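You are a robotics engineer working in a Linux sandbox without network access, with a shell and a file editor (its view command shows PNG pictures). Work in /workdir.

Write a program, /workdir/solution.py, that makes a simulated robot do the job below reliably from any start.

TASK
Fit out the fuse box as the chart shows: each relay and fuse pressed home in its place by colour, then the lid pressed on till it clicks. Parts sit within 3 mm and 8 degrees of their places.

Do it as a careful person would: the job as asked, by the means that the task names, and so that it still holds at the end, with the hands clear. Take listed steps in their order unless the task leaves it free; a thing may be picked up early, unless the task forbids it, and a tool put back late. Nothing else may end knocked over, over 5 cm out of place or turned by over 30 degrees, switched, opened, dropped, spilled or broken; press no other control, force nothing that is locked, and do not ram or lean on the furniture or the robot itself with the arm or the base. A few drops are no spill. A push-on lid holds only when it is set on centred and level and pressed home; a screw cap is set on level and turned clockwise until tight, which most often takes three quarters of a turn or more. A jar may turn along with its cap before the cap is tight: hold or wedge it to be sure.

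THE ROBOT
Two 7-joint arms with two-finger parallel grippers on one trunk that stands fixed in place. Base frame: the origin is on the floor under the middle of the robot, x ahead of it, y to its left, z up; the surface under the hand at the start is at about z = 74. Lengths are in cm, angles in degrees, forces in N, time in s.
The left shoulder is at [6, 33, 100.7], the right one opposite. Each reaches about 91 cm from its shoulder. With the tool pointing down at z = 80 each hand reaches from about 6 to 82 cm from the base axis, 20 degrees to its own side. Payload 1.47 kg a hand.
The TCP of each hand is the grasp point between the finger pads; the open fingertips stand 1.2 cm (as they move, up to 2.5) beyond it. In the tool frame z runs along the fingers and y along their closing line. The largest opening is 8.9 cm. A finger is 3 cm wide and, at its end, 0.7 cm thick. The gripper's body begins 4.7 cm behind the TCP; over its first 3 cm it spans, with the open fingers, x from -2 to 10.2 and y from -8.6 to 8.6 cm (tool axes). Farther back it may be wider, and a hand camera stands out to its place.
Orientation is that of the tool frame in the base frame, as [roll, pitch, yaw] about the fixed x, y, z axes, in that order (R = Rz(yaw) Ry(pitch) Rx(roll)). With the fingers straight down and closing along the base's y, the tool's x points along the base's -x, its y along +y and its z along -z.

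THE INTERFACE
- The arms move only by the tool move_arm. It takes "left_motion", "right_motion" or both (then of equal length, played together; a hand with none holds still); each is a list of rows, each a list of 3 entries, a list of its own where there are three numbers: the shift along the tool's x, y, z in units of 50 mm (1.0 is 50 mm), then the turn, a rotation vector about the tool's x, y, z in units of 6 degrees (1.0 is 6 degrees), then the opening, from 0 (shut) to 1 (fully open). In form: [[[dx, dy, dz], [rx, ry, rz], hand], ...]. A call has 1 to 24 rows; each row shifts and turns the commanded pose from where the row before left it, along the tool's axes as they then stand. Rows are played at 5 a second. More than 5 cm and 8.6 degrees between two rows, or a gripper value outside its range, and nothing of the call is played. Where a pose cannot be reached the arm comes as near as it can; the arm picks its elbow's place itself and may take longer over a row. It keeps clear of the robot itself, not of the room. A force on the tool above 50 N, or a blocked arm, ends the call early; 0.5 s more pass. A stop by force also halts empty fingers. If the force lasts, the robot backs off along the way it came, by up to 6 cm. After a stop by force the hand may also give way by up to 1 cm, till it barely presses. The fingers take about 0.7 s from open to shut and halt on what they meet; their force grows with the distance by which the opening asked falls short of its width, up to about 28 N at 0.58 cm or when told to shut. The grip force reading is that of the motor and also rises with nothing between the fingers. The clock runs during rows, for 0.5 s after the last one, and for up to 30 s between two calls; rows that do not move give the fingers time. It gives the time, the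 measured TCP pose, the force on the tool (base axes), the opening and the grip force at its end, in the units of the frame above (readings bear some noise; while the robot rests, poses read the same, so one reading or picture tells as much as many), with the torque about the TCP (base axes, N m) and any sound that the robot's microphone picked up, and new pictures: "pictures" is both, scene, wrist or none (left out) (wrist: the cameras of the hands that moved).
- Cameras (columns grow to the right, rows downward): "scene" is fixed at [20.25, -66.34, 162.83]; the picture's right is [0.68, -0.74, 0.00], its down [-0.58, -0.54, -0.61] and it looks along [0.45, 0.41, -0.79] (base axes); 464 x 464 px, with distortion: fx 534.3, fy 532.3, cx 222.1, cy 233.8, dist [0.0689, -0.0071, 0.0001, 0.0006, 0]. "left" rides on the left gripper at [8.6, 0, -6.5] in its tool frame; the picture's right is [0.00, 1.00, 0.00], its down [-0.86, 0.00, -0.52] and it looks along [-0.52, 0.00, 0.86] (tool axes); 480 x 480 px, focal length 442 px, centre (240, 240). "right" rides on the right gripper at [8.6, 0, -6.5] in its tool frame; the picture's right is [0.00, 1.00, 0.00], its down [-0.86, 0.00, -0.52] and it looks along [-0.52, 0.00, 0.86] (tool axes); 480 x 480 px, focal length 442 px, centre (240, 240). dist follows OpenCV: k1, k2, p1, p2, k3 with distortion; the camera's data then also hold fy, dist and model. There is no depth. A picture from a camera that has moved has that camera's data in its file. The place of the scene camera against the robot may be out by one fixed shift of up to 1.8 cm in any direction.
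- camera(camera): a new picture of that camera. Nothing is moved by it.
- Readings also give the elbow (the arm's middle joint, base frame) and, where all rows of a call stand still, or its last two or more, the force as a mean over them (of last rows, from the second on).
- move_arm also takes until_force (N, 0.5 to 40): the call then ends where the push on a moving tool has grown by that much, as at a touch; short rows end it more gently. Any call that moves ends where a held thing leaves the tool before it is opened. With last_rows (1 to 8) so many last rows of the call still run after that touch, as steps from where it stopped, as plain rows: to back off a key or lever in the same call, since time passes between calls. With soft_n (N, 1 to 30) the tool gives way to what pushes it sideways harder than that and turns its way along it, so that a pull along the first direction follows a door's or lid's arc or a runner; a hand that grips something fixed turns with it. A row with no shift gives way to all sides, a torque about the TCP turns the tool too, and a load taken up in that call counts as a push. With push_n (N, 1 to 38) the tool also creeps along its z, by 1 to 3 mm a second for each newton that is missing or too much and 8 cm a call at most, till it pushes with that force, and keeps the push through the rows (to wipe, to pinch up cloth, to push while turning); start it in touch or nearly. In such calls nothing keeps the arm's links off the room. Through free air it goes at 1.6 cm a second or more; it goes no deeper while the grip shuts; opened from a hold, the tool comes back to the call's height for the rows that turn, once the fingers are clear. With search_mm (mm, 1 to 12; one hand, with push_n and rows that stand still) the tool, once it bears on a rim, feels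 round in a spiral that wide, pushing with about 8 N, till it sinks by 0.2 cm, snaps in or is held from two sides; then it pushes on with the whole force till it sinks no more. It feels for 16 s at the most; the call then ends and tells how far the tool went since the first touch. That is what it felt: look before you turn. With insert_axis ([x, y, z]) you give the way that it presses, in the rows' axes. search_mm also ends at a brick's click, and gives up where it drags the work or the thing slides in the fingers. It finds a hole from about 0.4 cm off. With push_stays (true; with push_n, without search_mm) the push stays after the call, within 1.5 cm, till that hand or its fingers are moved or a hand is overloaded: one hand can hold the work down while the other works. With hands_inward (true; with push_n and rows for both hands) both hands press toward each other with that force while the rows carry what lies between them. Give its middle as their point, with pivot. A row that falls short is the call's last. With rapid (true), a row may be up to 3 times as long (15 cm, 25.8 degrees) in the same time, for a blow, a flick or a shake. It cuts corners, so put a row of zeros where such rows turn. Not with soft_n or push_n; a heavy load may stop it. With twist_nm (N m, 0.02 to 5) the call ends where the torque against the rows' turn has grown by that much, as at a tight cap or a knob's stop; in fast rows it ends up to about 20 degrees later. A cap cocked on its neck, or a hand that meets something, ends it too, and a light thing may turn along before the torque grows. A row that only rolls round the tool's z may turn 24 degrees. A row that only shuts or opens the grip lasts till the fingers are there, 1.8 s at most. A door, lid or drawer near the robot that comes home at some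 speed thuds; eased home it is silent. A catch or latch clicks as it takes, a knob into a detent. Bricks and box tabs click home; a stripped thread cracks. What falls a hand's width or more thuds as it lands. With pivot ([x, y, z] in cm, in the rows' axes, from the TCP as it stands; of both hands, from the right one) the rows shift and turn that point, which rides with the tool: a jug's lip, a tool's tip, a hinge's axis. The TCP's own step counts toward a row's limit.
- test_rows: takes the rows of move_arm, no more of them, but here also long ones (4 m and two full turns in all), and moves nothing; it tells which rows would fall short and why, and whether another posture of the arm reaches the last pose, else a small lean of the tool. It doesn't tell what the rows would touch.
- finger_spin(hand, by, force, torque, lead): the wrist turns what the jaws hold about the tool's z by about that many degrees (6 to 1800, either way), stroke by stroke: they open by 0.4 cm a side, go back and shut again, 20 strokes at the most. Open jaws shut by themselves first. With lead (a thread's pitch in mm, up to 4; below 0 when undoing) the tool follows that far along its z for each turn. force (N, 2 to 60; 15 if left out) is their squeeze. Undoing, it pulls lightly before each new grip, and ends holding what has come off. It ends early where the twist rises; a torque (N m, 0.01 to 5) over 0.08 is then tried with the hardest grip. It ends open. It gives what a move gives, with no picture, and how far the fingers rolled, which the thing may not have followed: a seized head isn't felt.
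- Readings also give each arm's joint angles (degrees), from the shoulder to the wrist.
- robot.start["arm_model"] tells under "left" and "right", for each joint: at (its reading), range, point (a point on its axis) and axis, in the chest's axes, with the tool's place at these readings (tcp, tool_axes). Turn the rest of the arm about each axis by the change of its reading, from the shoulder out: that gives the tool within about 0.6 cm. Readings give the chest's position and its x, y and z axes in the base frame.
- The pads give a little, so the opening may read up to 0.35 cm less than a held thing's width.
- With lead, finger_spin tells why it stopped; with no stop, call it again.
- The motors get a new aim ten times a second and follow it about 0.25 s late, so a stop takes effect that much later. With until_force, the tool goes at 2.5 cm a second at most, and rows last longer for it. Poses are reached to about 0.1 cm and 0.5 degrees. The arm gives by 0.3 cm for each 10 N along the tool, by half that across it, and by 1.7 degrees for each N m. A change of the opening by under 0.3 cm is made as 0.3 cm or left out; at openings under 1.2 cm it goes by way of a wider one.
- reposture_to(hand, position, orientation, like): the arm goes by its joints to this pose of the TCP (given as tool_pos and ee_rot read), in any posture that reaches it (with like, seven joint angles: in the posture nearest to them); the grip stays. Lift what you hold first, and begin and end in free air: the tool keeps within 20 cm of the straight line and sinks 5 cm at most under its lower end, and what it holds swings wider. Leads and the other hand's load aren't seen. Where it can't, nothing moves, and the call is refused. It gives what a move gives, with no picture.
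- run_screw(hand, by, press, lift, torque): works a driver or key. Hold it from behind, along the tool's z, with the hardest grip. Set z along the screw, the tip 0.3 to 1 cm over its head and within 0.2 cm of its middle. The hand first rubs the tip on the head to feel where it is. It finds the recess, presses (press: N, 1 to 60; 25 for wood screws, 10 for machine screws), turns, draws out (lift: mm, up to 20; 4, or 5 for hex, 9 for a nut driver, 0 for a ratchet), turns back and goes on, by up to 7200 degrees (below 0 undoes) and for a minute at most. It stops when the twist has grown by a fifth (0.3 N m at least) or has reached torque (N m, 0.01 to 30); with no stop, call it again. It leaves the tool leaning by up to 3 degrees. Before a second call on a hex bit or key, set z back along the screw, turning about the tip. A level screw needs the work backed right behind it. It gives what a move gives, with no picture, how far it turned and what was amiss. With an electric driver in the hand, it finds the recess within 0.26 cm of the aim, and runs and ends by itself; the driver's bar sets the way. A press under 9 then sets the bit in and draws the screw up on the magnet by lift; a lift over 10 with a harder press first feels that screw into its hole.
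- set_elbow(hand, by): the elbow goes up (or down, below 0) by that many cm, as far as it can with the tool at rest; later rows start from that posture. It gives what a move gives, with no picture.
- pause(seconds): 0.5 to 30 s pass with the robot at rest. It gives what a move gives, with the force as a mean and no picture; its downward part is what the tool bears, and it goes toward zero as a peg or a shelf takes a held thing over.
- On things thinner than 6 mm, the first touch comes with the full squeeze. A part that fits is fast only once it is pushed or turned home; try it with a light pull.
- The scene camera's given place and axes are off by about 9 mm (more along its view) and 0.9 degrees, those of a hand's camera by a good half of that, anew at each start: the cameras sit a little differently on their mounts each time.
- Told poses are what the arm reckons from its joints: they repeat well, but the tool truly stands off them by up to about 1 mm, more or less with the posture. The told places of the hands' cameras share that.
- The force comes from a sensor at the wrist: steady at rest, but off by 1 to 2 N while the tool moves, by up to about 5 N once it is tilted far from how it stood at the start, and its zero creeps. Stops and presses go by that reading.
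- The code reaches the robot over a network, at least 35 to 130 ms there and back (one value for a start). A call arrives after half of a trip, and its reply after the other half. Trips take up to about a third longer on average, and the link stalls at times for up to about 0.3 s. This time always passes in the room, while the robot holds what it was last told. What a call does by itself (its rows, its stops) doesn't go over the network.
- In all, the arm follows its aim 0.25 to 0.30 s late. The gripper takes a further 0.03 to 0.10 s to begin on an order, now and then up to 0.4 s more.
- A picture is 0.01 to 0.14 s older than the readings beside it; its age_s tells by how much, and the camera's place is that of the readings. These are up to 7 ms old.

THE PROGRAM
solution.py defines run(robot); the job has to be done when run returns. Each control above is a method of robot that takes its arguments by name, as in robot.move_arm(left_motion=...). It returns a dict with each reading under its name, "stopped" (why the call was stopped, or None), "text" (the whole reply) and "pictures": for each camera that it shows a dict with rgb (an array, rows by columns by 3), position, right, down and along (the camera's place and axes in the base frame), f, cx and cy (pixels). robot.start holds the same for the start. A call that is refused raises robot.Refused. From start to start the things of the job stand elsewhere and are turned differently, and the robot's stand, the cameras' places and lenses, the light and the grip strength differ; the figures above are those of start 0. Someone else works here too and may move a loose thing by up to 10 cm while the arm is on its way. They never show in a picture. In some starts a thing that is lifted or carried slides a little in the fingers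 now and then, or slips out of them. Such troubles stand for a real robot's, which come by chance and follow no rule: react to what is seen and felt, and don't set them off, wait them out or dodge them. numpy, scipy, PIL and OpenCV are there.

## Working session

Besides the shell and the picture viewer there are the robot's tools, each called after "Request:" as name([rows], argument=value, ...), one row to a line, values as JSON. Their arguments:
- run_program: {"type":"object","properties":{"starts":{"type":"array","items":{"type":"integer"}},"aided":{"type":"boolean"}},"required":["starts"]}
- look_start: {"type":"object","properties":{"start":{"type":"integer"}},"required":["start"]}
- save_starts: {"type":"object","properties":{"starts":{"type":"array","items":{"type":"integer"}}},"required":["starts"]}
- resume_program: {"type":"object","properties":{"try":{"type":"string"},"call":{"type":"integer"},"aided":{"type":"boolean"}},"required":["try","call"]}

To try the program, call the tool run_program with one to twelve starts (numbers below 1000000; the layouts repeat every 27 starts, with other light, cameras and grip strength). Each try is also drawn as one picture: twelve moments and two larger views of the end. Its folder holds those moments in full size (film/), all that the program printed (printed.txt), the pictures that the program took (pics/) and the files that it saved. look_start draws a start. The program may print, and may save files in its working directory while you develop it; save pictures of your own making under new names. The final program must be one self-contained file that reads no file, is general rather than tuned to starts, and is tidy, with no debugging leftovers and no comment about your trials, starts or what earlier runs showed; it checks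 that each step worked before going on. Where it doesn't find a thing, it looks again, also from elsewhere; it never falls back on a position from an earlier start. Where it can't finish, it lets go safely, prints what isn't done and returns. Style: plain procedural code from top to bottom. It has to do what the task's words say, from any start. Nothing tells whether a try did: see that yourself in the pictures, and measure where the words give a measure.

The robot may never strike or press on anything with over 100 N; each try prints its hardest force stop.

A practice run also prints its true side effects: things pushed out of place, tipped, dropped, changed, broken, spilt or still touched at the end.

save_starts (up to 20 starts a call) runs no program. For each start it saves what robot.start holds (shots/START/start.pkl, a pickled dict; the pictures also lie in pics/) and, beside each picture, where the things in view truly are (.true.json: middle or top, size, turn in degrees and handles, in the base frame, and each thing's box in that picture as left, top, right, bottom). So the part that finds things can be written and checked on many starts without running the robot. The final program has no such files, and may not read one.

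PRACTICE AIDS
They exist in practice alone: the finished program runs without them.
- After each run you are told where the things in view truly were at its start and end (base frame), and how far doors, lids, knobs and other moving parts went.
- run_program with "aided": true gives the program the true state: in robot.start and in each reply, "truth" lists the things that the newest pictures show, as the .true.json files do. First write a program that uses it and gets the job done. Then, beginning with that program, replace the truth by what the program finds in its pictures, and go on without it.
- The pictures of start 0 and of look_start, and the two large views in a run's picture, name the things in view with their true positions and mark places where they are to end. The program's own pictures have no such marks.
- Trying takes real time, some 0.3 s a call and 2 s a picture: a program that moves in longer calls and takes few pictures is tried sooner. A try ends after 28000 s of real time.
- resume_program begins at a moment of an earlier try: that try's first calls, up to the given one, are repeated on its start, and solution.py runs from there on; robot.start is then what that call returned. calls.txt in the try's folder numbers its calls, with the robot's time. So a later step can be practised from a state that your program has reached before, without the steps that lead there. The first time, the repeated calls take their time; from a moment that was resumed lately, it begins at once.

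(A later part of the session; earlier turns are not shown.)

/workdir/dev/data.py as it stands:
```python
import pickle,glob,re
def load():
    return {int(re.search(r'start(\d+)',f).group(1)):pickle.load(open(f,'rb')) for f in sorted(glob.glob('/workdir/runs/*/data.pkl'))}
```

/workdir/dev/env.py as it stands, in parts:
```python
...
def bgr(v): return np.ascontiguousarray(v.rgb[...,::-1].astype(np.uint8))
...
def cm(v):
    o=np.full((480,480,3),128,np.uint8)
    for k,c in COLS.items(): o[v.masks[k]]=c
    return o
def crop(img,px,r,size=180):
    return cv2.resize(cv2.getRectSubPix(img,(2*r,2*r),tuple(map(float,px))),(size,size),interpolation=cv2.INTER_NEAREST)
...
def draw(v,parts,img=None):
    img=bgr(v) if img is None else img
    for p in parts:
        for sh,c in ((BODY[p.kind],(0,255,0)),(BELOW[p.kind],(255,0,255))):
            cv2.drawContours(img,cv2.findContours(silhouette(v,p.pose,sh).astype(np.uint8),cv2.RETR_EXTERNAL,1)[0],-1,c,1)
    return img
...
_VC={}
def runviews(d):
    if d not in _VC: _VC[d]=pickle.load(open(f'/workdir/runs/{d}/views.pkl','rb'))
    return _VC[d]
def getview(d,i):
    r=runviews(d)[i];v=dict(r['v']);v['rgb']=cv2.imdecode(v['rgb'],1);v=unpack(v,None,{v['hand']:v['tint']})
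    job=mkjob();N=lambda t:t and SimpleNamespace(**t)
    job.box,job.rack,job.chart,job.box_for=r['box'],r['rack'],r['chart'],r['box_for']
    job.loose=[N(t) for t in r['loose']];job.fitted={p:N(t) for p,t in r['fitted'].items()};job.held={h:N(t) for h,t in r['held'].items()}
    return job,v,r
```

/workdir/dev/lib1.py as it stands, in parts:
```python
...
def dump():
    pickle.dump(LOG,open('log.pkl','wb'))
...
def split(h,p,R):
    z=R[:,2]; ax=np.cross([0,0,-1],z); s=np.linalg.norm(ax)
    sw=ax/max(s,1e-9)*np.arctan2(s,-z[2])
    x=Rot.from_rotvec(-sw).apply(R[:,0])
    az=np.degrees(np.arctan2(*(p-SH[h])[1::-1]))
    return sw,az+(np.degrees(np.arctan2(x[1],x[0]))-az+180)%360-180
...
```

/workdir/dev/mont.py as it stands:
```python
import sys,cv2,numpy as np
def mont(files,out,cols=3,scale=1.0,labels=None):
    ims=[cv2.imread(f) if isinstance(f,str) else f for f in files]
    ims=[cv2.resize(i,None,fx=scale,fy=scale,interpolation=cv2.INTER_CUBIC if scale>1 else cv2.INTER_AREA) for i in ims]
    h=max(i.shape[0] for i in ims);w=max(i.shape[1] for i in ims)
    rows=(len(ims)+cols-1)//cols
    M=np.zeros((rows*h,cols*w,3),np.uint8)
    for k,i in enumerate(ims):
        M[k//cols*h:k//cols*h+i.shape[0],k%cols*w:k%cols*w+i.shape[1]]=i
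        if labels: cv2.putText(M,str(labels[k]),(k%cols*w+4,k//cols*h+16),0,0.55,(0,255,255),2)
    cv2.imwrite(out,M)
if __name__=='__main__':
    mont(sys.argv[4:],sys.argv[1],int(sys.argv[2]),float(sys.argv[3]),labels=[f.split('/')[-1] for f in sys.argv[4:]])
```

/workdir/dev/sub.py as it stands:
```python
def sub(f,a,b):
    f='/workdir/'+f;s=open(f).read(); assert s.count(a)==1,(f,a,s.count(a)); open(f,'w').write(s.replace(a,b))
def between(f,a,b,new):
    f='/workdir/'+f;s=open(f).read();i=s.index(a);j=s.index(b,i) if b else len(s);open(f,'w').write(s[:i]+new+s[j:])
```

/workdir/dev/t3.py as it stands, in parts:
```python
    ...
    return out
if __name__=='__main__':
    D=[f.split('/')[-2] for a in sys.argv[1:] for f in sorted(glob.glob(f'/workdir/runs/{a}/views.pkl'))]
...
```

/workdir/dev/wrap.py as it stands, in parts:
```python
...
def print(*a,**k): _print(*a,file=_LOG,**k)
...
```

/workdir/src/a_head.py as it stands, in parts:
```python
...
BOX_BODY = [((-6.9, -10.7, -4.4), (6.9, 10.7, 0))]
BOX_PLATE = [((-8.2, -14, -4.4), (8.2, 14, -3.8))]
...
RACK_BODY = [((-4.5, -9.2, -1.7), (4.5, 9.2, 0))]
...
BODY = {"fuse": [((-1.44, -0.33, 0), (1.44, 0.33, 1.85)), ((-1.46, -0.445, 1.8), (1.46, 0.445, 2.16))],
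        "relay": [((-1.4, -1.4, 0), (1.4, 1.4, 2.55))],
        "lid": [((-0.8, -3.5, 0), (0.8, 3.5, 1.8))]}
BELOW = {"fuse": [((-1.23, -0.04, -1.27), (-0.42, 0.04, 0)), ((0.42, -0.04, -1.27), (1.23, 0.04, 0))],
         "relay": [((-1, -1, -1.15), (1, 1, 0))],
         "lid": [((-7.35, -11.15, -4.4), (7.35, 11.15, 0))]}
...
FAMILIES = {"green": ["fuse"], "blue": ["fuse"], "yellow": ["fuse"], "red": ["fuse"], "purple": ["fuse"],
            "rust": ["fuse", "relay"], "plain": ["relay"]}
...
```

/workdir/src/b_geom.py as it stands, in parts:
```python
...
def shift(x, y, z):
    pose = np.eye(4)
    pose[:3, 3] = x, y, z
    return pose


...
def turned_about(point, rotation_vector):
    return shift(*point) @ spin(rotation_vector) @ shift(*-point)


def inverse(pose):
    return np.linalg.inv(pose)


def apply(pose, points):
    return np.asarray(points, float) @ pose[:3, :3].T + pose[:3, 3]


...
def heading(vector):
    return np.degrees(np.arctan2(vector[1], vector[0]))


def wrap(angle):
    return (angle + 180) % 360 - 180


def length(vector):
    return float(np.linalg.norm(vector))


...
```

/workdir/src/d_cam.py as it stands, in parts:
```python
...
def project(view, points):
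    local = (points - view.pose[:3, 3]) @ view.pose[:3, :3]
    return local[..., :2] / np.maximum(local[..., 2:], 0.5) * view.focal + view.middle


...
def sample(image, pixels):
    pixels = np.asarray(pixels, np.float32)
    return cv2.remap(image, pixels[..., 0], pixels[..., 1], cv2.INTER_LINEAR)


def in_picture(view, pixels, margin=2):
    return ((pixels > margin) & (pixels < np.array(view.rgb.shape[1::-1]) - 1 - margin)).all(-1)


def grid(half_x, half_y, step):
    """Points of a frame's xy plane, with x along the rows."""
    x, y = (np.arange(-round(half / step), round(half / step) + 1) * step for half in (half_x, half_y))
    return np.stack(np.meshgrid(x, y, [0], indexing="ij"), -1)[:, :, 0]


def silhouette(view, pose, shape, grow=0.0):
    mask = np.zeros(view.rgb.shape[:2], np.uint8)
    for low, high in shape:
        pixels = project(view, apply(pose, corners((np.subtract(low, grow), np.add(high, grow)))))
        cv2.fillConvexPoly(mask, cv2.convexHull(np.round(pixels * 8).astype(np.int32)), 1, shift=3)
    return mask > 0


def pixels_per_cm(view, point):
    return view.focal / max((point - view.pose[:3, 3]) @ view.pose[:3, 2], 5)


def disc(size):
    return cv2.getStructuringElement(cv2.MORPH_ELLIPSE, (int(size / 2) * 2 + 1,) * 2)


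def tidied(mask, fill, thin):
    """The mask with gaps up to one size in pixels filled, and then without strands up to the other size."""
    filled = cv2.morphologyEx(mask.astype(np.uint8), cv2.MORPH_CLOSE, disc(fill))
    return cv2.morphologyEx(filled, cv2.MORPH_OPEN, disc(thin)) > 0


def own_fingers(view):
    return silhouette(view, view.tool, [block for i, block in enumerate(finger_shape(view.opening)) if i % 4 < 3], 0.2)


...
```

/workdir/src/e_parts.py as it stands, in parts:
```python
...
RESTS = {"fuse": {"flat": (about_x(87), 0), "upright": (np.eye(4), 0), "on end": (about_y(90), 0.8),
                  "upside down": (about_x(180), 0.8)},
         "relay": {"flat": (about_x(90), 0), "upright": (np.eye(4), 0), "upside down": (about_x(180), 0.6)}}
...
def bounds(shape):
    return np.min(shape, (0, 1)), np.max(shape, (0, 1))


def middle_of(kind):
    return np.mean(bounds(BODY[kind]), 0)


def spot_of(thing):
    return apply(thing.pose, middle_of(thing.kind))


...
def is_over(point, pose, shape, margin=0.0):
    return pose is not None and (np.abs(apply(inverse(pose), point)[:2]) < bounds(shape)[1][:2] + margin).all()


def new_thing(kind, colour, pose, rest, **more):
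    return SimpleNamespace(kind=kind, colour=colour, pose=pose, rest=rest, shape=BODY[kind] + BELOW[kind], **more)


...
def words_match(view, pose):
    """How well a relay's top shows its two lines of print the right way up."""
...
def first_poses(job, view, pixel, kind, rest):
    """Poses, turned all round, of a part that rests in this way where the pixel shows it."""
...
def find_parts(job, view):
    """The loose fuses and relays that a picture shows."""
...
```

Request:
run_program(starts=[3,8,20,22,12,19], aided=true)

```text
start 3: the program ran to its end; ended at 4105 s after 2133 calls; force stops 0; side effects: none; picture: runs/017_start3/film.png
truly, at the start (base frame, cm): green fuse middle [59.2, 13.5, 76.1], turned 90.0 degrees; blue fuse middle [63.8, 9.9, 76.1], turned 90.0 degrees; yellow fuse middle [44.7, 19.0, 74.4], turned 36.0 degrees; red fuse middle [63.8, 13.5, 76.1], turned 90.0 degrees; orange fuse middle [45.8, -5.5, 74.4], turned 117.0 degrees; orange fuse middle [73.3, 22.2, 74.4], turned -78.0 degrees; green fuse middle [59.2, 9.9, 76.1], turned 90.0 degrees; blue fuse middle [63.0, 2.5, 74.4], turned 176.0 degrees; yellow fuse middle [59.2, 17.1, 76.1], turned 90.0 degrees; black relay middle [74.9, 10.2, 75.4], turned 167.0 degrees; grey relay middle [79.2, 20.2, 75.4], turned -11.0 degrees; white relay middle [81.3, -0.9, 75.4], turned -32.0 degrees; brown relay middle [71.3, 15.9, 75.9], turned 72.0 degrees; fuse box lid middle [59.2, -44.9, 77.1], turned -64.0 degrees; purple fuse middle [63.8, 17.1, 76.1], turned 90.0 degrees
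truly, at the end (base frame, cm): green fuse middle [67.6, -13.2, 78.9], turned -90.0 degrees; blue fuse middle [67.6, -16.8, 78.9], turned 90.0 degrees; yellow fuse middle [67.6, -20.4, 78.9], turned 90.0 degrees; red fuse middle [63.6, -18.6, 78.9], turned 90.0 degrees; orange fuse middle [48.0, -1.1, 74.4], turned 130.0 degrees; orange fuse middle [63.6, -22.2, 78.9], turned -90.0 degrees; green fuse middle [63.6, -7.8, 78.9], turned 90.0 degrees; blue fuse middle [63.6, -11.4, 78.9], turned -90.0 degrees; yellow fuse middle [63.6, -15.0, 78.9], turned -90.0 degrees; white relay middle [72.2, -17.5, 79.2], turned 89.0 degrees; brown relay middle [72.1, -22.5, 79.2], turned 90.0 degrees; fuse box lid middle [59.2, -44.9, 77.1], turned -64.0 degrees
fitted 10 real 3419 cpu 620

start 8: the program ran to its end; ended at 2107 s after 1090 calls; force stops 0; side effects: none; picture: runs/017_start8/film.png
truly, at the start (base frame, cm): green fuse middle [54.2, 8.5, 76.1], turned 90.0 degrees; blue fuse middle [58.8, 4.9, 76.1], turned 90.0 degrees; yellow fuse middle [41.1, 14.2, 74.4], turned -120.0 degrees; red fuse middle [58.8, 8.5, 76.1], turned 90.0 degrees; orange fuse middle [48.4, -9.2, 74.4], turned 174.0 degrees; orange fuse middle [64.2, 21.5, 74.4], turned 30.0 degrees; green fuse middle [54.2, 4.9, 76.1], turned 90.0 degrees; blue fuse middle [58.8, 1.3, 76.1], turned 90.0 degrees; yellow fuse middle [52.9, 23.3, 74.4], turned 2.0 degrees; black relay middle [74.2, 7.4, 75.4], turned -74.0 degrees; grey relay middle [70.3, 15.7, 75.4], turned 105.0 degrees; white relay middle [78.3, -13.7, 75.4], turned 76.0 degrees; brown relay middle [80.0, 2.3, 75.4], turned 165.0 degrees; fuse box lid middle [62.0, -50.9, 77.1], turned -51.0 degrees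; purple fuse middle [58.8, 12.1, 76.1], turned 90.0 degrees
truly, at the end (base frame, cm): green fuse middle [62.6, -18.2, 78.9], turned 90.0 degrees; blue fuse middle [58.9, 4.9, 76.1], turned 90.0 degrees; yellow fuse middle [58.6, -20.0, 78.9], turned 90.0 degrees; red fuse middle [59.4, -16.4, 78.8], turned 103.0 degrees; orange fuse middle [58.6, -27.2, 78.9], turned 90.0 degrees; orange fuse middle [62.6, -14.6, 78.9], turned 90.0 degrees; green fuse middle [58.6, -12.8, 78.9], turned 90.0 degrees; blue fuse middle [62.6, -21.8, 78.9], turned 90.0 degrees; yellow fuse middle [62.6, -25.4, 78.9], turned 90.0 degrees; black relay middle [67.5, -23.3, 79.8], turned -74.0 degrees; grey relay middle [58.8, 8.1, 77.1], turned -94.0 degrees; white relay middle [66.0, -3.2, 75.8], turned -83.0 degrees; brown relay middle [67.2, -27.5, 79.2], turned 90.0 degrees; fuse box lid middle [62.0, -50.9, 77.1], turned -51.0 degrees; purple fuse middle [58.8, 12.1, 76.1], turned 90.0 degrees
fitted 8 real 1874 cpu 401

start 20: the program ran to its end; ended at 2224 s after 1172 calls; force stops 0; side effects: none; picture: runs/017_start20/film.png
truly, at the start (base frame, cm): green fuse middle [59.2, 18.5, 76.1], turned 90.0 degrees; blue fuse middle [63.8, 14.9, 76.1], turned 90.0 degrees; yellow fuse middle [36.4, 25.2, 74.4], turned 154.0 degrees; red fuse middle [63.8, 18.5, 76.1], turned 90.0 degrees; orange fuse middle [52.9, -2.4, 74.4], turned -161.0 degrees; orange fuse middle [70.4, 33.6, 74.4], turned -162.0 degrees; green fuse middle [52.9, 7.5, 74.4], turned -35.0 degrees; blue fuse middle [68.4, 7.9, 74.4], turned -163.0 degrees; yellow fuse middle [40.5, 11.5, 74.4], turned -51.0 degrees; black relay middle [74.3, 13.1, 75.9], turned 88.0 degrees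; grey relay middle [83.3, 20.9, 75.4], turned -75.0 degrees; white relay middle [77.5, 7.3, 75.4], turned 117.0 degrees; brown relay middle [74.8, 23.0, 75.9], turned 119.0 degrees; fuse box lid middle [71.2, -46.1, 77.1], turned 7.0 degrees; purple fuse middle [63.8, 22.1, 76.1], turned 90.0 degrees
truly, at the end (base frame, cm): green fuse middle [63.6, -2.8, 78.9], turned 90.0 degrees; blue fuse middle [63.6, -6.4, 78.9], turned -90.0 degrees; yellow fuse middle [63.6, -10.0, 78.9], turned 90.0 degrees; red fuse middle [63.6, -13.6, 78.9], turned 90.0 degrees; orange fuse middle [63.6, -17.2, 78.9], turned 90.0 degrees; orange fuse middle [67.6, -4.6, 78.9], turned 90.0 degrees; green fuse middle [67.6, -8.2, 78.9], turned 90.0 degrees; blue fuse middle [67.6, -11.8, 78.9], turned 90.0 degrees; yellow fuse middle [67.6, -15.4, 78.9], turned -90.0 degrees; black relay middle [71.0, -7.1, 79.8], turned -117.0 degrees; grey relay middle [59.8, 23.8, 77.1], turned 134.0 degrees; white relay middle [72.2, -12.5, 79.2], turned 90.0 degrees; brown relay middle [72.2, -17.5, 79.2], turned 90.0 degrees; fuse box lid middle [71.2, -46.1, 77.1], turned 7.0 degrees; purple fuse middle [64.7, 22.1, 76.1], turned 90.0 degrees
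fitted 11 real 1935 cpu 290

start 22: the program ran to its end; ended at 2883 s after 1527 calls; force stops 0; side effects: none; picture: runs/017_start22/film.png
truly, at the start (base frame, cm): green fuse middle [54.2, 8.5, 76.1], turned 90.0 degrees; blue fuse middle [58.8, 4.9, 76.1], turned 90.0 degrees; yellow fuse middle [46.5, 13.2, 74.4], turned -29.0 degrees; red fuse middle [58.8, 8.5, 76.1], turned 90.0 degrees; orange fuse middle [42.0, 3.7, 74.4], turned 142.0 degrees; orange fuse middle [48.4, 20.3, 74.4], turned -45.0 degrees; green fuse middle [54.2, 4.9, 76.1], turned 90.0 degrees; blue fuse middle [58.8, 1.3, 76.1], turned 90.0 degrees; yellow fuse middle [54.2, 12.1, 76.1], turned 90.0 degrees; black relay middle [84.0, 3.7, 75.4], turned 15.0 degrees; grey relay middle [66.7, 17.0, 75.4], turned -145.0 degrees; white relay middle [70.8, 0.8, 75.4], turned -150.0 degrees; brown relay middle [73.1, 10.5, 75.4], turned 14.0 degrees; fuse box lid middle [68.6, -48.1, 77.1], turned 172.0 degrees; purple fuse middle [58.8, 12.1, 76.1], turned 90.0 degrees
truly, at the end (base frame, cm): green fuse middle [44.3, -0.8, 74.4], turned -50.0 degrees; blue fuse middle [62.6, -21.8, 78.9], turned 90.0 degrees; yellow fuse middle [62.6, -25.4, 78.9], turned 90.0 degrees; red fuse middle [62.1, -23.5, 79.8], turned -87.0 degrees; orange fuse middle [58.6, -27.2, 78.9], turned 90.0 degrees; orange fuse middle [62.6, -14.6, 78.9], turned 90.0 degrees; yellow fuse middle [58.6, -20.0, 78.9], turned 90.0 degrees; grey relay middle [45.9, 10.0, 75.4], turned -108.0 degrees; brown relay middle [67.1, -27.5, 79.3], turned 90.0 degrees; fuse box lid middle [68.6, -48.1, 77.1], turned 172.0 degrees
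fitted 8 real 2434 cpu 413

start 12: the program ran to its end; ended at 4968 s after 2636 calls; force stops 0; side effects: none; picture: runs/017_start12/film.png
truly, at the start (base frame, cm): green fuse middle [41.9, -3.1, 74.4], turned 179.0 degrees; blue fuse middle [70.5, 5.1, 74.4], turned 22.0 degrees; yellow fuse middle [42.5, 6.3, 74.4], turned 137.0 degrees; red fuse middle [63.8, 8.5, 76.1], turned 90.0 degrees; orange fuse middle [50.6, -13.1, 74.4], turned 77.0 degrees; orange fuse middle [69.4, 16.3, 74.4], turned 171.0 degrees; green fuse middle [59.2, 4.9, 76.1], turned 90.0 degrees; blue fuse middle [71.3, -5.0, 74.8], turned 103.0 degrees; yellow fuse middle [56.1, -4.4, 74.4], turned 61.0 degrees; black relay middle [77.2, 4.5, 75.4], turned -163.0 degrees; grey relay middle [80.7, 19.9, 75.4], turned -63.0 degrees; white relay middle [81.4, -13.1, 75.4], turned -52.0 degrees; brown relay middle [80.0, 11.3, 75.4], turned -107.0 degrees; fuse box lid middle [62.7, -53.0, 77.1], turned 21.0 degrees; purple fuse middle [63.8, 12.1, 76.1], turned 90.0 degrees
truly, at the end (base frame, cm): green fuse middle [63.6, -12.8, 78.9], turned 90.0 degrees; blue fuse middle [67.6, -21.8, 78.9], turned 90.0 degrees; yellow fuse middle [46.6, -16.7, 74.4], turned 110.0 degrees; red fuse middle [63.6, -23.6, 78.9], turned -90.0 degrees; orange fuse middle [46.0, 0.9, 74.4], turned -50.0 degrees; blue fuse middle [63.6, -16.4, 78.9], turned 90.0 degrees; black relay middle [66.6, -26.5, 79.8], turned -102.0 degrees; grey relay middle [72.1, -17.5, 79.3], turned 90.0 degrees; white relay middle [60.4, 9.0, 77.1], turned 108.0 degrees; brown relay middle [72.2, -27.4, 79.2], turned 90.0 degrees; fuse box lid middle [62.7, -53.0, 77.1], turned 21.0 degrees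; purple fuse middle [63.8, 12.1, 76.1], turned 90.0 degrees
fitted 9 real 4019 cpu 583

start 19: the program ran to its end; ended at 3981 s after 2017 calls; force stops 1, the hardest at 50 N; side effects: none; picture: runs/017_start19/film.png
truly, at the start (base frame, cm): green fuse middle [54.2, 18.5, 76.1], turned 90.0 degrees; blue fuse middle [58.8, 14.9, 76.1], turned 90.0 degrees; yellow fuse middle [54.2, 25.7, 76.1], turned 90.0 degrees; red fuse middle [58.8, 18.5, 76.1], turned 90.0 degrees; orange fuse middle [48.0, -1.9, 74.4], turned -97.0 degrees; orange fuse middle [66.3, 27.2, 74.4], turned 78.0 degrees; green fuse middle [36.2, 11.6, 74.4], turned -154.0 degrees; blue fuse middle [51.4, 4.4, 74.4], turned -15.0 degrees; yellow fuse middle [45.9, 21.3, 74.4], turned 4.0 degrees; black relay middle [79.0, 10.7, 75.4], turned 52.0 degrees; grey relay middle [65.5, 20.7, 75.4], turned -114.0 degrees; white relay middle [76.5, 3.3, 75.4], turned -108.0 degrees; brown relay middle [86.0, 12.1, 75.4], turned -93.0 degrees; fuse box lid middle [58.2, -40.5, 77.1], turned -162.0 degrees; purple fuse middle [58.8, 22.1, 76.1], turned 90.0 degrees
truly, at the end (base frame, cm): green fuse middle [62.6, -8.2, 78.9], turned 90.0 degrees; blue fuse middle [58.6, -6.4, 78.9], turned 90.0 degrees; yellow fuse middle [58.6, -10.0, 78.9], turned -90.0 degrees; red fuse middle [58.6, -13.6, 78.9], turned -90.0 degrees; orange fuse middle [58.6, -17.2, 78.9], turned 90.0 degrees; orange fuse middle [62.6, -4.6, 78.9], turned 90.0 degrees; green fuse middle [58.6, -2.8, 78.9], turned 90.0 degrees; blue fuse middle [62.6, -11.8, 78.8], turned 90.0 degrees; yellow fuse middle [46.2, 1.0, 74.4], turned -50.0 degrees; black relay middle [62.4, -15.4, 79.8],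 turned -160.0 degrees; grey relay middle [67.1, -7.5, 79.3], turned 90.0 degrees; white relay middle [67.1, -12.5, 79.2], turned 90.0 degrees; brown relay middle [63.5, -18.7, 79.8], turned 111.0 degrees; fuse box lid middle [58.2, -40.5, 77.1], turned -162.0 degrees; purple fuse middle [58.8, 22.1, 76.1], turned 90.0 degrees
fitted 10 real 3412 cpu 676
```

```bash
cd /workdir/dev && cat > d1.py <<'E'
# outcome of each drop
import sys,re,glob,itertools
for f in sorted(glob.glob(f'/workdir/runs/{sys.argv[1]}/log.txt')):
    ev=[]
    for l in open(f):
        if 'inspect' in l and len(sys.argv)<3: break
        if m:=re.match(r'(\w+): (.*)',l):
            t=m.group(2);k=next((b for a,b in (('STAGED','DROP'),('can be found','lost'),('be found','lost'),('cannot be taken','notake'),('proper grip','nogrip'),('touched','touch'),('go into','noin'),('go home','nohome'),('slipped','SLIP'),('clear way','noway')) if a in t),t[:30]);ev.append((m.group(1),k))
        elif m:=re.search(r'\] (\w+) .*-> (\w)',l): ev.append((m.group(1),m.group(2)))
    print(f.split('/')[-2],'; '.join(p+' '+' '.join(g) for p,g in ((p,[e[1] for e in g]) for p,g in itertools.groupby(ev,lambda e:e[0])) if any(len(x)>1 for x in g) or len(g)>3))
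E
python d1.py '017_*'
cat > d2.py <<'E'
# cache pictures of parts lying on rack or box
from env import *
out=[]
for f in sorted(glob.glob(f'/workdir/runs/{sys.argv[1]}/views.pkl')):
    d=f.split('/')[-2];R=runviews(d);seen={}
    for i,r in enumerate(R):
        if not('look_closely' in r['where'] or 'overview' in r['where']) or r['box'] is None: continue
        v=SimpleNamespace(**r['v'])
        for t in r['truth'] or []:
            c=np.array(t['centre'])
            if t['name'].split()[-1] not in('fuse','relay') or not in_picture(v,project(v,c),50): continue
            if any(length(apply(q['pose'],(0,0,.6))-c)<.8 for q in r['fitted'].values()): continue
            if (is_over(c,r['box'],BOX_PLATE,1.5) or is_over(c,r['rack'],RACK_BODY,2.5)) and (t['tilt']>15 or 'relay' in t['name']):
                key=(t['name'],tuple((c/1.5).round()),'look_closely' in r['where'])
                if key not in seen: seen[key]=1;out.append((d,i,t,r))
    _VC.clear() if '_VC' in dir() else None
pickle.dump(out,open(sys.argv[2],'wb'));print(len(out),sum('look_closely' in o[3]['where'] for o in out))
E
python d2.py '017_*' /workdir/dev/drops.pkl
python - <<'E'
from sub import *
sub('dev/env.py',"def getview(d,i):\n    r=runviews(d)[i];","def getview(d,i,r=None):\n    r=r or runviews(d)[i];")
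E
cat > d3.py <<'E'
from env import *
I=[];L=[]
for n,(d,i,t,r) in enumerate(pickle.load(open('drops.pkl','rb'))):
    if 'look_closely' not in r['where']: continue
    job,v,r=getview(d,i,r);c=np.array(t['centre']);P=[p for p in find_parts(job,v) if length(spot_of(p)-c)<2.5 and p.kind in t['name']]
    e=min([length(apply(p.pose,np.mean(bounds(p.shape),0))-c) for p in P],default=9)
    if e>.3: I.append(crop(draw(v,P),project(v,c),int(5*v.scale),200));L.append(f"{n} {e:.1f} t{t['tilt']}")
mont(I,'/workdir/v/a.png',8,1,L)
E
python d3.py
```

```text
017_start12 R1 s DROP lost lost given up; R2 s DROP s s nogrip s s s s s s s s s s s nogrip; R3 s DROP lost lost given up; R4 s DROP s nogrip s s f; F9 h DROP s s nogrip h touch h touch h touch h touch h touch; F2 s DROP s h; F4 f DROP s h; F5 h touch h touch s h touch h touch h touch h touch h touch h touch
017_start19 R1 s DROP lost lost given up; R2 s DROP s s s s SLIP s s s s f; R3 s DROP s s nogrip s nogrip s f SLIP s f; R4 s DROP s touch s touch s touch s touch s touch; F7 f DROP h; F9 s h DROP s h touch h touch h touch h touch h touch h touch; F2 f DROP s SLIP h SLIP h; F4 f SLIP s nogrip s nogrip s SLIP s h SLIP h
017_start20 R1 f DROP lost lost given up; R2 s DROP lost lost given up; R3 s DROP s f; R4 f DROP s s f; F6 h touch h touch h touch SLIP h touch h touch; F7 f DROP h the right hand did not get to  h; F9 h DROP s h; F2 f DROP s nogrip s nogrip s nogrip s h; F4 f DROP s nogrip s nogrip s h
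017_start22 R1 s f DROP lost lost given up; R2 s DROP lost lost given up; R3 s DROP lost lost given up; R4 s DROP s s f; F7 f DROP s touch f touch h touch h touch h nogrip; F9 s DROP s h; F2 f DROP s h; F4 f touch f touch f touch f touch f touch f touch
017_start3 R1 s DROP lost lost given up; R2 s DROP lost lost given up; R3 s DROP s s nogrip s SLIP s s nogrip s nogrip s nogrip s f; R4 f DROP s s s f; F6 h touch s h touch h touch h touch h touch h touch h touch; F7 f touch f touch f touch f touch f DROP h; F9 f DROP h; F1 s touch s touch s touch s touch s touch s touch; F2 s nogrip s SLIP s SLIP h DROP s nogrip s nogrip; F3 s nogrip s h; F4 f touch f touch f touch f touch f touch f touch
017_start8 R1 s DROP lost lost given up; R2 s DROP lost lost given up; R3 s SLIP lost lost given up; R4 s s noway f; F7 f DROP s nogrip f; F9 h DROP s h; F2 f touch f touch f touch f touch f touch f touch; F4 f touch f touch f touch f touch f DROP notake; F5 h SLIP h
74 47
```

View /workdir/v/a.png

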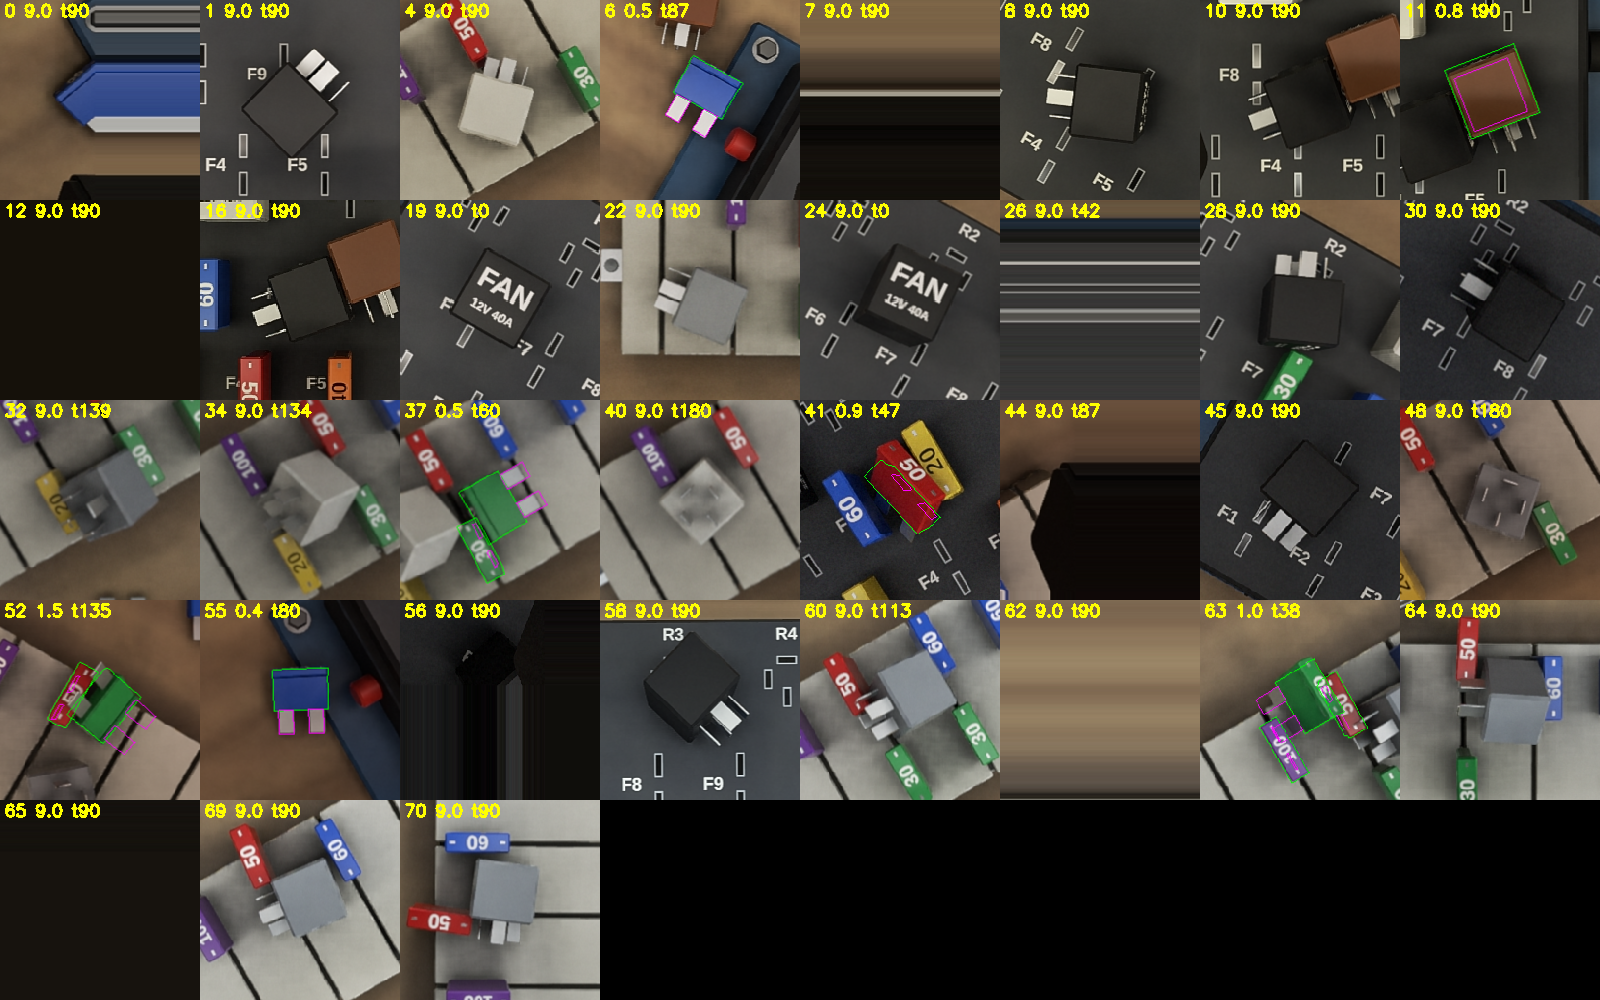

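```bash
cd /workdir && f(){ grep -m1 -A$3 "$2" runs/$1/log.txt | sed -E 's/stopped in row ([0-9]+) \((\w+) hand\): (.{0,20})[^|]*/r\1 \2 \3/; s/ +/ /g' | cut -c1-170; echo; }; f 017_start20 "F6 orange" 14; f 017_start12 "F5 orange" 8; grep "R2 " runs/017_start12/log.txt | head -9 | sed -E 's/ +/ /g'| cut -c1-170; f 017_start8 "R3 white" 5
```

```text
[920 c482] F6 orange flat [53.44 -2.16 74.41] true-est [ 0.06 -0.03 0.03] tilt 87 yaw -0 -> hand_over left cost 3.2 tilt -0 open 4.1 cpu 0 v103 k478
[932 c488] closed left 2.9 27.9 [-0.9, -0.6, 0.5]
[946 c494] closed right 0.89 28.1 [1.6, -0.9, -0.6]
[957 c499] move_arm {'until_force': 6} r6 right the force on the too| heard None F 1 []
F6: the right hand touched something on its way
[981 c514] F6 orange flat [48.28 -1.51 74.41] true-est [0.02 0.02 0.03] tilt 87 yaw 0 -> hand_over left cost 3.1 tilt 0 open 4.1 cpu 0 v105 k506
[992 c519] closed left 2.9 27.8 [-1.0, -0.3, 0.4]
[1007 c526] closed right 0.89 27.7 [1.7, -0.8, -0.6]
[1018 c531] move_arm {'until_force': 6} r6 right the force on the too| heard None F 1 []
F6: the right hand touched something on its way
[1046 c546] F6 orange flat [48.13 -1.46 74.41] true-est [ 0.08 -0.02 0.03] tilt 87 yaw -0 -> hand_over left cost 4.1 tilt 0 open 4.1 cpu 0 v107 k538
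[1063 c553] closed left 2.9 27.7 [-1.0, -0.5, 0.0]
[1076 c559] closed right 0.89 27.8 [1.5, -0.7, -0.3]
[1087 c564] move_arm {'until_force': 6} r6 right the force on the too| heard None F 1 []
F6: the right hand touched something on its way

[2253 c1138] F5 orange flat [70.02 16.2 74.41] true-est [0.01 0. 0.03] tilt 87 yaw 0 -> hand_over left cost 3.2 tilt 0 open 4.1 cpu 0 v145 k1134
[2262 c1142] closed left 2.92 28.4 [-0.1, 1.0, -0.3]
[2276 c1150] closed right 0.88 27.4 [1.6, -0.6, 0.4]
[2290 c1157] move_arm {'until_force': 6} r7 right the force on the too| heard None F 2 []
F5: the right hand touched something on its way
[2310 c1171] F5 orange flat [48.35 -3.52 74.41] true-est [-0.04 0.04 0.03] tilt 87 yaw -1 -> hand_over left cost 3.1 tilt 0 open 4.1 cpu 0 v147 k1165
[2324 c1179] closed left 2.92 28.1 [-0.6, 0.7, -0.2]
[2337 c1185] closed right 0.88 28.0 [1.5, -1.0, 0.7]
[2350 c1192] move_arm {'until_force': 6} r7 right the force on the too| heard None F 2 []

[350 c208] R2 grey flat [80.4 20.45 75.4 ] true-est [ 0.04 -0.04 0. ] tilt 90 yaw -0 -> set_down left cost 4.7 tilt 50 open 4.0 cpu 1 v56 k204
[426 c255] R2 grey upside down [63.52 28.06 75.27] -> set_down left cost 4.0 tilt 55 open 4.0 cpu 8 v66 k221
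[465 c270] R2 grey upside down [47.1 18. 75.27] true-est [ 0.4 0.2 -0.45] tilt 90 yaw 180 -> set_down left cost 5.0 tilt -35 open 4.0 cpu 13 v67 k267
[497 c282] R2 grey upside down [46.81 17.74 75.27] true-est [ 0.39 0.16 -0.45] tilt 90 yaw 180 -> set_down left cost 5.0 tilt -35 open 4.0 cpu 14 v68 k278
[544 c298] R2 grey upside down [ 47.12 -21.93 75.27] true-est [-0.02 0.03 -0.05] tilt 180 yaw 0 -> set_down left cost 4.1 tilt 55 open 4.0 cpu 14 v69 k294
[590 c314] R2 grey upside down [47.28 18.19 75.27] true-est [ 0.42 0.21 -0.45] tilt 90 yaw 180 -> set_down left cost 5.0 tilt -35 open 4.0 cpu 12 v70 k311
[634 c329] R2 grey upside down [ 47.07 -21.89 75.27] -> set_down left cost 4.1 tilt 55 open 4.0 cpu 11 v71 k325
[679 c345] R2 grey upside down [47.07 18.06 75.27] true-est [ 0.43 0.14 -0.45] tilt 90 yaw 179 -> set_down left cost 5.0 tilt -35 open 4.0 cpu 15 v72 k342
[724 c360] R2 grey upside down [ 47.07 -21.89 75.27] true-est [-0.07 0.09 -0.05] tilt 180 yaw 0 -> set_down left cost 4.1 tilt 55 open 4.0 cpu 14 v73 k356
[579 c324] R3 white flat [ 78.19 -14.22 75.4 ] true-est [-0.03 -0.03 0. ] tilt 90 yaw -0 -> set_down right cost 5.0 tilt 50 open 4.0 cpu 2 v89 k321
[595 c333] closed right 2.8 28.0 [-0.2, -0.2, -0.1]
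[599 c335] refused reposture_to right [-12. 50. 40. 91. 30. 28. -87.] [-12. 49. 41. 93. 29. 26. -87.] [69. -2. 84.] [68. -1. 85.]
R3: the relay slipped out of the right hand
R3: no white relay can be found
R3: no white relay can be found
```

```bash
cd /workdir/dev && cat > q5.py <<'E'
import env
from env import *
fp=env.fit_part;LOG=[]
def f(job,view,pixel,body,metal,kind):
    r=fp(job,view,pixel,body,metal,kind);LOG.append((pixel,kind,r,body));return r
env.fit_part=f
I=[];J=[];L=[]
for d,i,n in (('017_start12',67,'grey'),('017_start12',69,'grey'),('017_start8',90,'white'),('017_start8',95,'white'),('014_start7',24,'white'),('017_start19',64,'grey')):
    job,v,r=getview(d,i);LOG.clear();P=find_parts(job,v);T=[t for t in r['truth'] if t['name']==n+' relay']
    if not T: print(d,i,'none');continue
    px=project(v,np.array(T[0]['centre']))
    F=[(k,r,b) for p,k,r,b in LOG if length(p-px)<2.5*v.scale]
    print(d,i,T[0]['tilt'],px.round(),[(k,round(float(r[0]),1),r[1],round(float(r[3]),2)) for k,r,b in F])
    R=int(4*v.scale);I.append(crop(bgr(v),px,R,240));m=cm(v)
    J.append(crop(draw(v,[new_thing(k,'',r[2],r[1]) for k,r,b in F],m),px,R,240));L.append(d+str(i))
mont(I+J,'/workdir/v/a.png',len(I),1,L+L)
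E
python q5.py
```

```text
017_start12 67 90 [229. 235.] [('relay', 8.2, 'upside down', 0.63)]
017_start12 69 180 [222. 231.] [('relay', 8.0, 'upside down', 0.64)]
017_start8 90 180 [461. -70.] []
017_start8 95 180 [212. 250.] [('relay', 8.8, 'upside down', 1.0)]
014_start7 24 90 [343. 128.] [('relay', 6.3, 'flat', 0.19)]
017_start19 64 none
```

View /workdir/v/a.png

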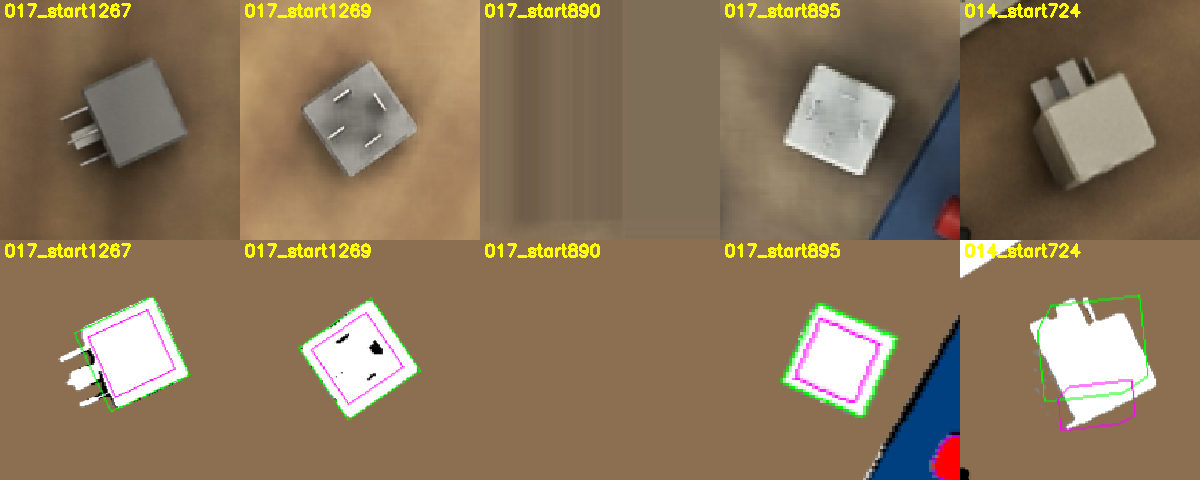

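```bash
cd /workdir/dev && cat > r0.py <<'E'
# data set of pictures with loose parts: r0.py out pattern...
import env
from env import *
out=[]
for f in [f for a in sys.argv[2:] for f in sorted(glob.glob(f'/workdir/runs/{a}/views.pkl'))]:
    d=f.split('/')[-2];R=runviews(d);seen=set()
    if not any('look_closely' in r['where'] for r in R): continue
    k=next(i for i,r in enumerate(R) if 'look_closely' in r['where'])
    mount={r['v']['hand']:inverse(r['v']['told'])@r['v']['pose'] for r in R}
    for i,r in enumerate(R):
        close='look_closely' in r['where']
        if not(close or 'overview' in r['where'] or i==k-1): continue
        if i<k: r={**r,**{a:R[k][a] for a in('box','rack','chart','box_for')},'loose':[t for t in R[k]['loose'] if t['kind']=='lid']}
        r['v']['pose']=r['v']['told']@mount[r['v']['hand']];v=SimpleNamespace(**r['v']);v.rgb=np.zeros((480,480,3));new=False;r['T']=[]
        for t in r['truth'] or []:
            c=np.array(t['centre'])
            if t['name'].split()[-1] not in('fuse','relay') or any(length(apply(q['pose'],(0,0,.6))-c)<.8 for q in r['fitted'].values()): continue
            t['clear']=bool(in_picture(v,project(v,c),2.8*pixels_per_cm(v,c)) and not (own_fingers(v)&silhouette(v,shift(*c),[((-1.5,)*3,(1.5,)*3)])).any())
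            t['on']='box' if is_over(c,r['box'],BOX_BODY) else 'rack' if is_over(c,r['rack'],RACK_BODY) else 'table'
            t['target']=close and length(project(v,c)-240)<70
            r['T'].append(t);key=(t['name'],tuple((c/1.5).round()),close,t['target'])
            if t['clear'] and key not in seen: seen.add(key);new=True
        if new: out.append((d,i,r))
    env._VC.clear()
pickle.dump(out,open(sys.argv[1],'wb'));print(len(out))
E
python r0.py set1.pkl '014_*' '016_*' '017_*'
cat > r1.py <<'E'
from env import *
import multiprocessing as mp,time
G0=float(os.environ.get('G0',.03))
def edge_field(view):
    logs=np.log(cv2.GaussianBlur(view.rgb,(0,0),0.9)+12)
    slope=(cv2.Sobel(logs,-1,1,0)+1j*cv2.Sobel(logs,-1,0,1))/8
    field=(slope**2).mean(2)/((np.abs(slope)**2).mean(2)+G0**2)
    return np.dstack([field.real,field.imag]).astype(np.float32)
RIDGES=np.array([np.roll((0,a,b),k) for k in range(3) for a,b in product((-1,1),repeat=2)])
RIDGE_POINTS=RIDGES[:,None]+(RIDGES==0)[:,None]*np.linspace(-.85,.85,8)[:,None]
def trace(view,edges,poses,reach,step):
    block=np.array(BODY['relay'][0]);middle,half=block.mean(0),np.ptp(block,axis=0)/2
    moves=grid(reach,reach,step).reshape(-1,3);best=(-1,None)
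    for pose in poses:
        spot=apply(pose,middle)
        pixels=project(view,apply(pose,middle+half*RIDGE_POINTS))
        shown=(RIDGES*((view.pose[:3,3]-spot)@pose[:3,:3])>half).any(1)
        pixels=pixels[shown]
        run=(pixels[:,-1]-pixels[:,0])@(1,1j)
        want=-run**2/np.abs(run)/np.abs(run).sum()/8
        found=sample(edges,pixels.reshape(-1,2)+(project(view,spot+moves)-project(view,spot))[:,None])
        scores=found.reshape(len(moves),-1)@np.repeat(np.c_[want.real,want.imag],8,0).ravel()
        if scores.max()>best[0]: best=scores.max(),shift(*moves[scores.argmax()])@pose
    return best
def one(a):
    d,i,r=a;out=[]
    T=[t for t in r['T'] if 'relay' in t['name'] and t['clear']]
    if not T: return out
    job,v,r=getview(d,i,r);E=edge_field(v);rng=np.random.default_rng(i)
    for t in T:
        c=np.array(t['centre']);px=project(v,c+np.r_[rng.uniform(-.6,.6,2),0]);sc=pixels_per_cm(v,c);EB=cv2.GaussianBlur(E,(0,0),.07*sc);F={}
        for rest in RESTS['relay']:
            p0=first_poses(job,v,px,'relay',rest)[0];m=apply(p0,middle_of('relay'))
            s,p=trace(v,EB,[turned_about(m,(0,0,y))@p0 for y in range(0,180 if rest=='flat' else 90,6)],1.5,.15)
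            for k in (1,.4): s,p=trace(v,EB,[turned_about(apply(p,middle_of('relay')),(0,0,y*k))@p for y in (-4,-2,0,2,4)],.15*k,.05*k)
            F[rest]=(trace(v,E,[p],0,1)[0],p)
        out.append(dict(d=d,i=i,t=t,F=F,sc=sc))
    return out
if __name__=='__main__':
    S=pickle.load(open('set1.pkl','rb'));t0=time.time()
    O=sum(mp.Pool(2).map(one,S,8),[]);pickle.dump(O,open('/tmp/r1.pkl','wb'));print(len(O),time.time()-t0)
    rows={}
    for o in O:
        t=o['t'];rest={0:'upright',9:'flat',18:'upside down'}.get(round(t['tilt']/10))
        if not rest: continue
        s,p=o['F'][rest];m=apply(p,middle_of('relay'))
        e=min(length((apply(q,np.mean(bounds(BODY['relay']+BELOW['relay']),0))-t['centre'])[:2]) for q in (p,turned_about(m,(0,0,180))@p))
        rows.setdefault((t['on'],rest,'target' if t['target'] else 'other'),[]).append((e,s))
    for k,A in sorted(rows.items()): A=np.array(A);print(k,len(A),'err',np.percentile(A[:,0],(50,90,100)),'bad',(A[:,0]>.4).sum(),'share',np.percentile(A[:,1],(0,10,50)))
E
OMP_NUM_THREADS=1 python r1.py
```

```text
602
483 31.185935735702515
('box', 'flat', 'other') 27 err [0.1  0.22 0.52] bad 1 share [0.41 0.45 0.59]
('box', 'flat', 'target') 9 err [0.06 0.11 0.13] bad 0 share [0.61 0.64 0.78]
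('box', 'upright', 'other') 2 err [0.11 0.17 0.18] bad 0 share [0.49 0.5  0.55]
('box', 'upright', 'target') 1 err [0.04 0.04 0.04] bad 0 share [0.87 0.87 0.87]
('rack', 'flat', 'other') 12 err [0.11 0.89 1.14] bad 5 share [0.3  0.39 0.52]
('rack', 'flat', 'target') 6 err [0.06 0.59 1.1 ] bad 1 share [0.46 0.51 0.69]
('rack', 'upside down', 'other') 15 err [0.07 0.13 1.43] bad 1 share [0.49 0.49 0.59]
('rack', 'upside down', 'target') 3 err [1.37 1.44 1.45] bad 2 share [0.49 0.51 0.6 ]
('table', 'flat', 'other') 171 err [0.1  0.2  1.04] bad 1 share [0.46 0.59 0.7 ]
('table', 'flat', 'target') 128 err [0.07 0.13 0.22] bad 0 share [0.63 0.76 0.9 ]
('table', 'upright', 'other') 15 err [0.06 0.11 0.14] bad 0 share [0.6  0.63 0.79]
('table', 'upright', 'target') 70 err [0.06 0.12 0.18] bad 0 share [0.77 0.84 0.96]
('table', 'upside down', 'other') 7 err [0.06 0.11 0.14] bad 0 share [0.74 0.8  0.89]
('table', 'upside down', 'target') 6 err [0.06 0.08 0.09] bad 0 share [0.8  0.83 0.92]
```

```bash
cd /workdir/dev && cat > r2.py <<'E'
from r1 import *
def quiet(job,v,family):
    m=np.any([v.masks[f] for f in FAMILIES if f not in('plain',family)],0)
    dark=v.light<-.2
    m|=dark&~tidied(dark,0,.7*v.scale)&silhouette(v,job.rack,[((-4.4,-9,0),(4.4,9,0))])
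    m=cv2.dilate(m.astype(np.uint8),disc(5))>0
    return m|own_fingers(v)
def marks(v,busy,pose):
    eye=apply(inverse(pose),v.pose[:3,3])[2]
    m=silhouette(v,pose,BELOW['relay'])
    if eye>0: m&=~silhouette(v,pose,BODY['relay'],.12)
    if eye>4: m|=silhouette(v,pose,[((-1,-1,2.55),(1,1,2.55))])
    return busy[m].sum()/v.scale**2,m.sum()/v.scale**2
def one(a):
    d,i,r=a;out=[]
    T=[t for t in r['T'] if 'relay' in t['name'] and t['clear']]
    if not T: return out
    job,v,r=getview(d,i,r);E0=edge_field(v);rng=np.random.default_rng(i)
    for t in T:
        E=E0*~quiet(job,v,'rust' if 'brown' in t['name'] else 'plain')[...,None];busy=np.linalg.norm(E,axis=2)
        c=np.array(t['centre']);px=project(v,c+np.r_[rng.uniform(-.6,.6,2),0]);sc=pixels_per_cm(v,c);EB=cv2.GaussianBlur(E,(0,0),.07*sc);F=[]
        for rest in RESTS['relay']:
            p0=first_poses(job,v,px,'relay',rest)[0];m=apply(p0,middle_of('relay'))
            s,p=trace(v,EB,[turned_about(m,(0,0,y))@p0 for y in range(0,180 if rest=='flat' else 90,6)],1.5,.15)
            for q in (0,90,180,270)[:1 if rest=='upside down' else 4]:
                P=turned_about(apply(p,middle_of('relay')),(0,0,q))@p
                for k in (1,.4): s,P=trace(v,EB,[turned_about(apply(P,middle_of('relay')),(0,0,y*k))@P for y in (-4,-2,0,2,4)],.15*k,.05*k)
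                e=length(apply(P,np.mean(bounds(BODY['relay']+BELOW['relay']),0))-c)
                ok=e<.45 and abs({'upright':0,'flat':90,'upside down':180}[rest]-t['tilt'])<15 and (rest!='upright' or abs(wrap(t['yaw']-90-heading(P[:,0])))<10)
                F.append((ok,rest,trace(v,E,[P],0,1)[0],*marks(v,busy,P),words_match(v,P) if rest=='upright' else 0))
        out.append(dict(d=d,i=i,t=t,F=F,sc=sc))
    return out
if __name__=='__main__':
    S=pickle.load(open('set1.pkl','rb'))
    O=sum(mp.Pool(2).map(one,S,8),[]);pickle.dump(O,open(f'/tmp/r2_{G0}.pkl','wb'))
    O=[o for o in O if min(o['t']['tilt']%90,-o['t']['tilt']%90)<15]
    print(G0,'no right hypothesis',[(o['t']['on'],o['t']['name'][:5],int(o['t']['target'])) for o in O if not any(f[0] for f in o['F'])])
    O=[o for o in O if any(f[0] for f in o['F'])];res=[]
    for W,th,ww,w0 in product((2,4,7),(.15,.22,.3,.38),(3,6),(.2,.3,.4)):
        sc=lambda f:W*f[2]+f[3]-th*f[4]+(ww*(f[5]-w0) if f[1]=='upright' else 0)
        M=np.array([max(sc(f) for f in o['F'] if f[0])-max(sc(f) for f in o['F'] if not f[0]) for o in O]);tg=np.array([o['t']['target'] for o in O])
        res.append((int((M<0).sum()),int((M[tg]<0).sum()),np.sort(M[tg])[:3].round(2).tolist(),W,th,ww,w0))
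    for x in sorted(res)[:5]: print(x)
E
for g in .03 .018; do G0=$g OMP_NUM_THREADS=1 python r2.py; done
```

```text
0.03 no right hypothesis [('rack', 'grey ', 0), ('rack', 'grey ', 1), ('rack', 'grey ', 0), ('rack', 'grey ', 0), ('rack', 'grey ', 0), ('box', 'black', 0), ('rack', 'grey ', 1)]
(35, 6, [-1.52, -1.31, -0.73], 7, 0.38, 3, 0.2)
(35, 6, [-1.52, -1.31, -0.73], 7, 0.38, 3, 0.3)
(35, 6, [-1.52, -1.31, -0.73], 7, 0.38, 3, 0.4)
(35, 6, [-1.52, -1.31, -0.73], 7, 0.38, 6, 0.2)
(35, 6, [-1.52, -1.31, -0.73], 7, 0.38, 6, 0.3)
0.018 no right hypothesis [('rack', 'grey ', 0), ('rack', 'grey ', 0), ('rack', 'grey ', 0), ('box', 'black', 0), ('rack', 'grey ', 1)]
(69, 7, [-1.16, -0.82, -0.62], 4, 0.38, 3, 0.2)
(69, 7, [-1.16, -0.82, -0.62], 4, 0.38, 3, 0.3)
(69, 7, [-1.16, -0.82, -0.62], 4, 0.38, 3, 0.4)
(69, 7, [-1.16, -0.82, -0.62], 4, 0.38, 6, 0.2)
(69, 7, [-1.16, -0.82, -0.62], 4, 0.38, 6, 0.3)
```

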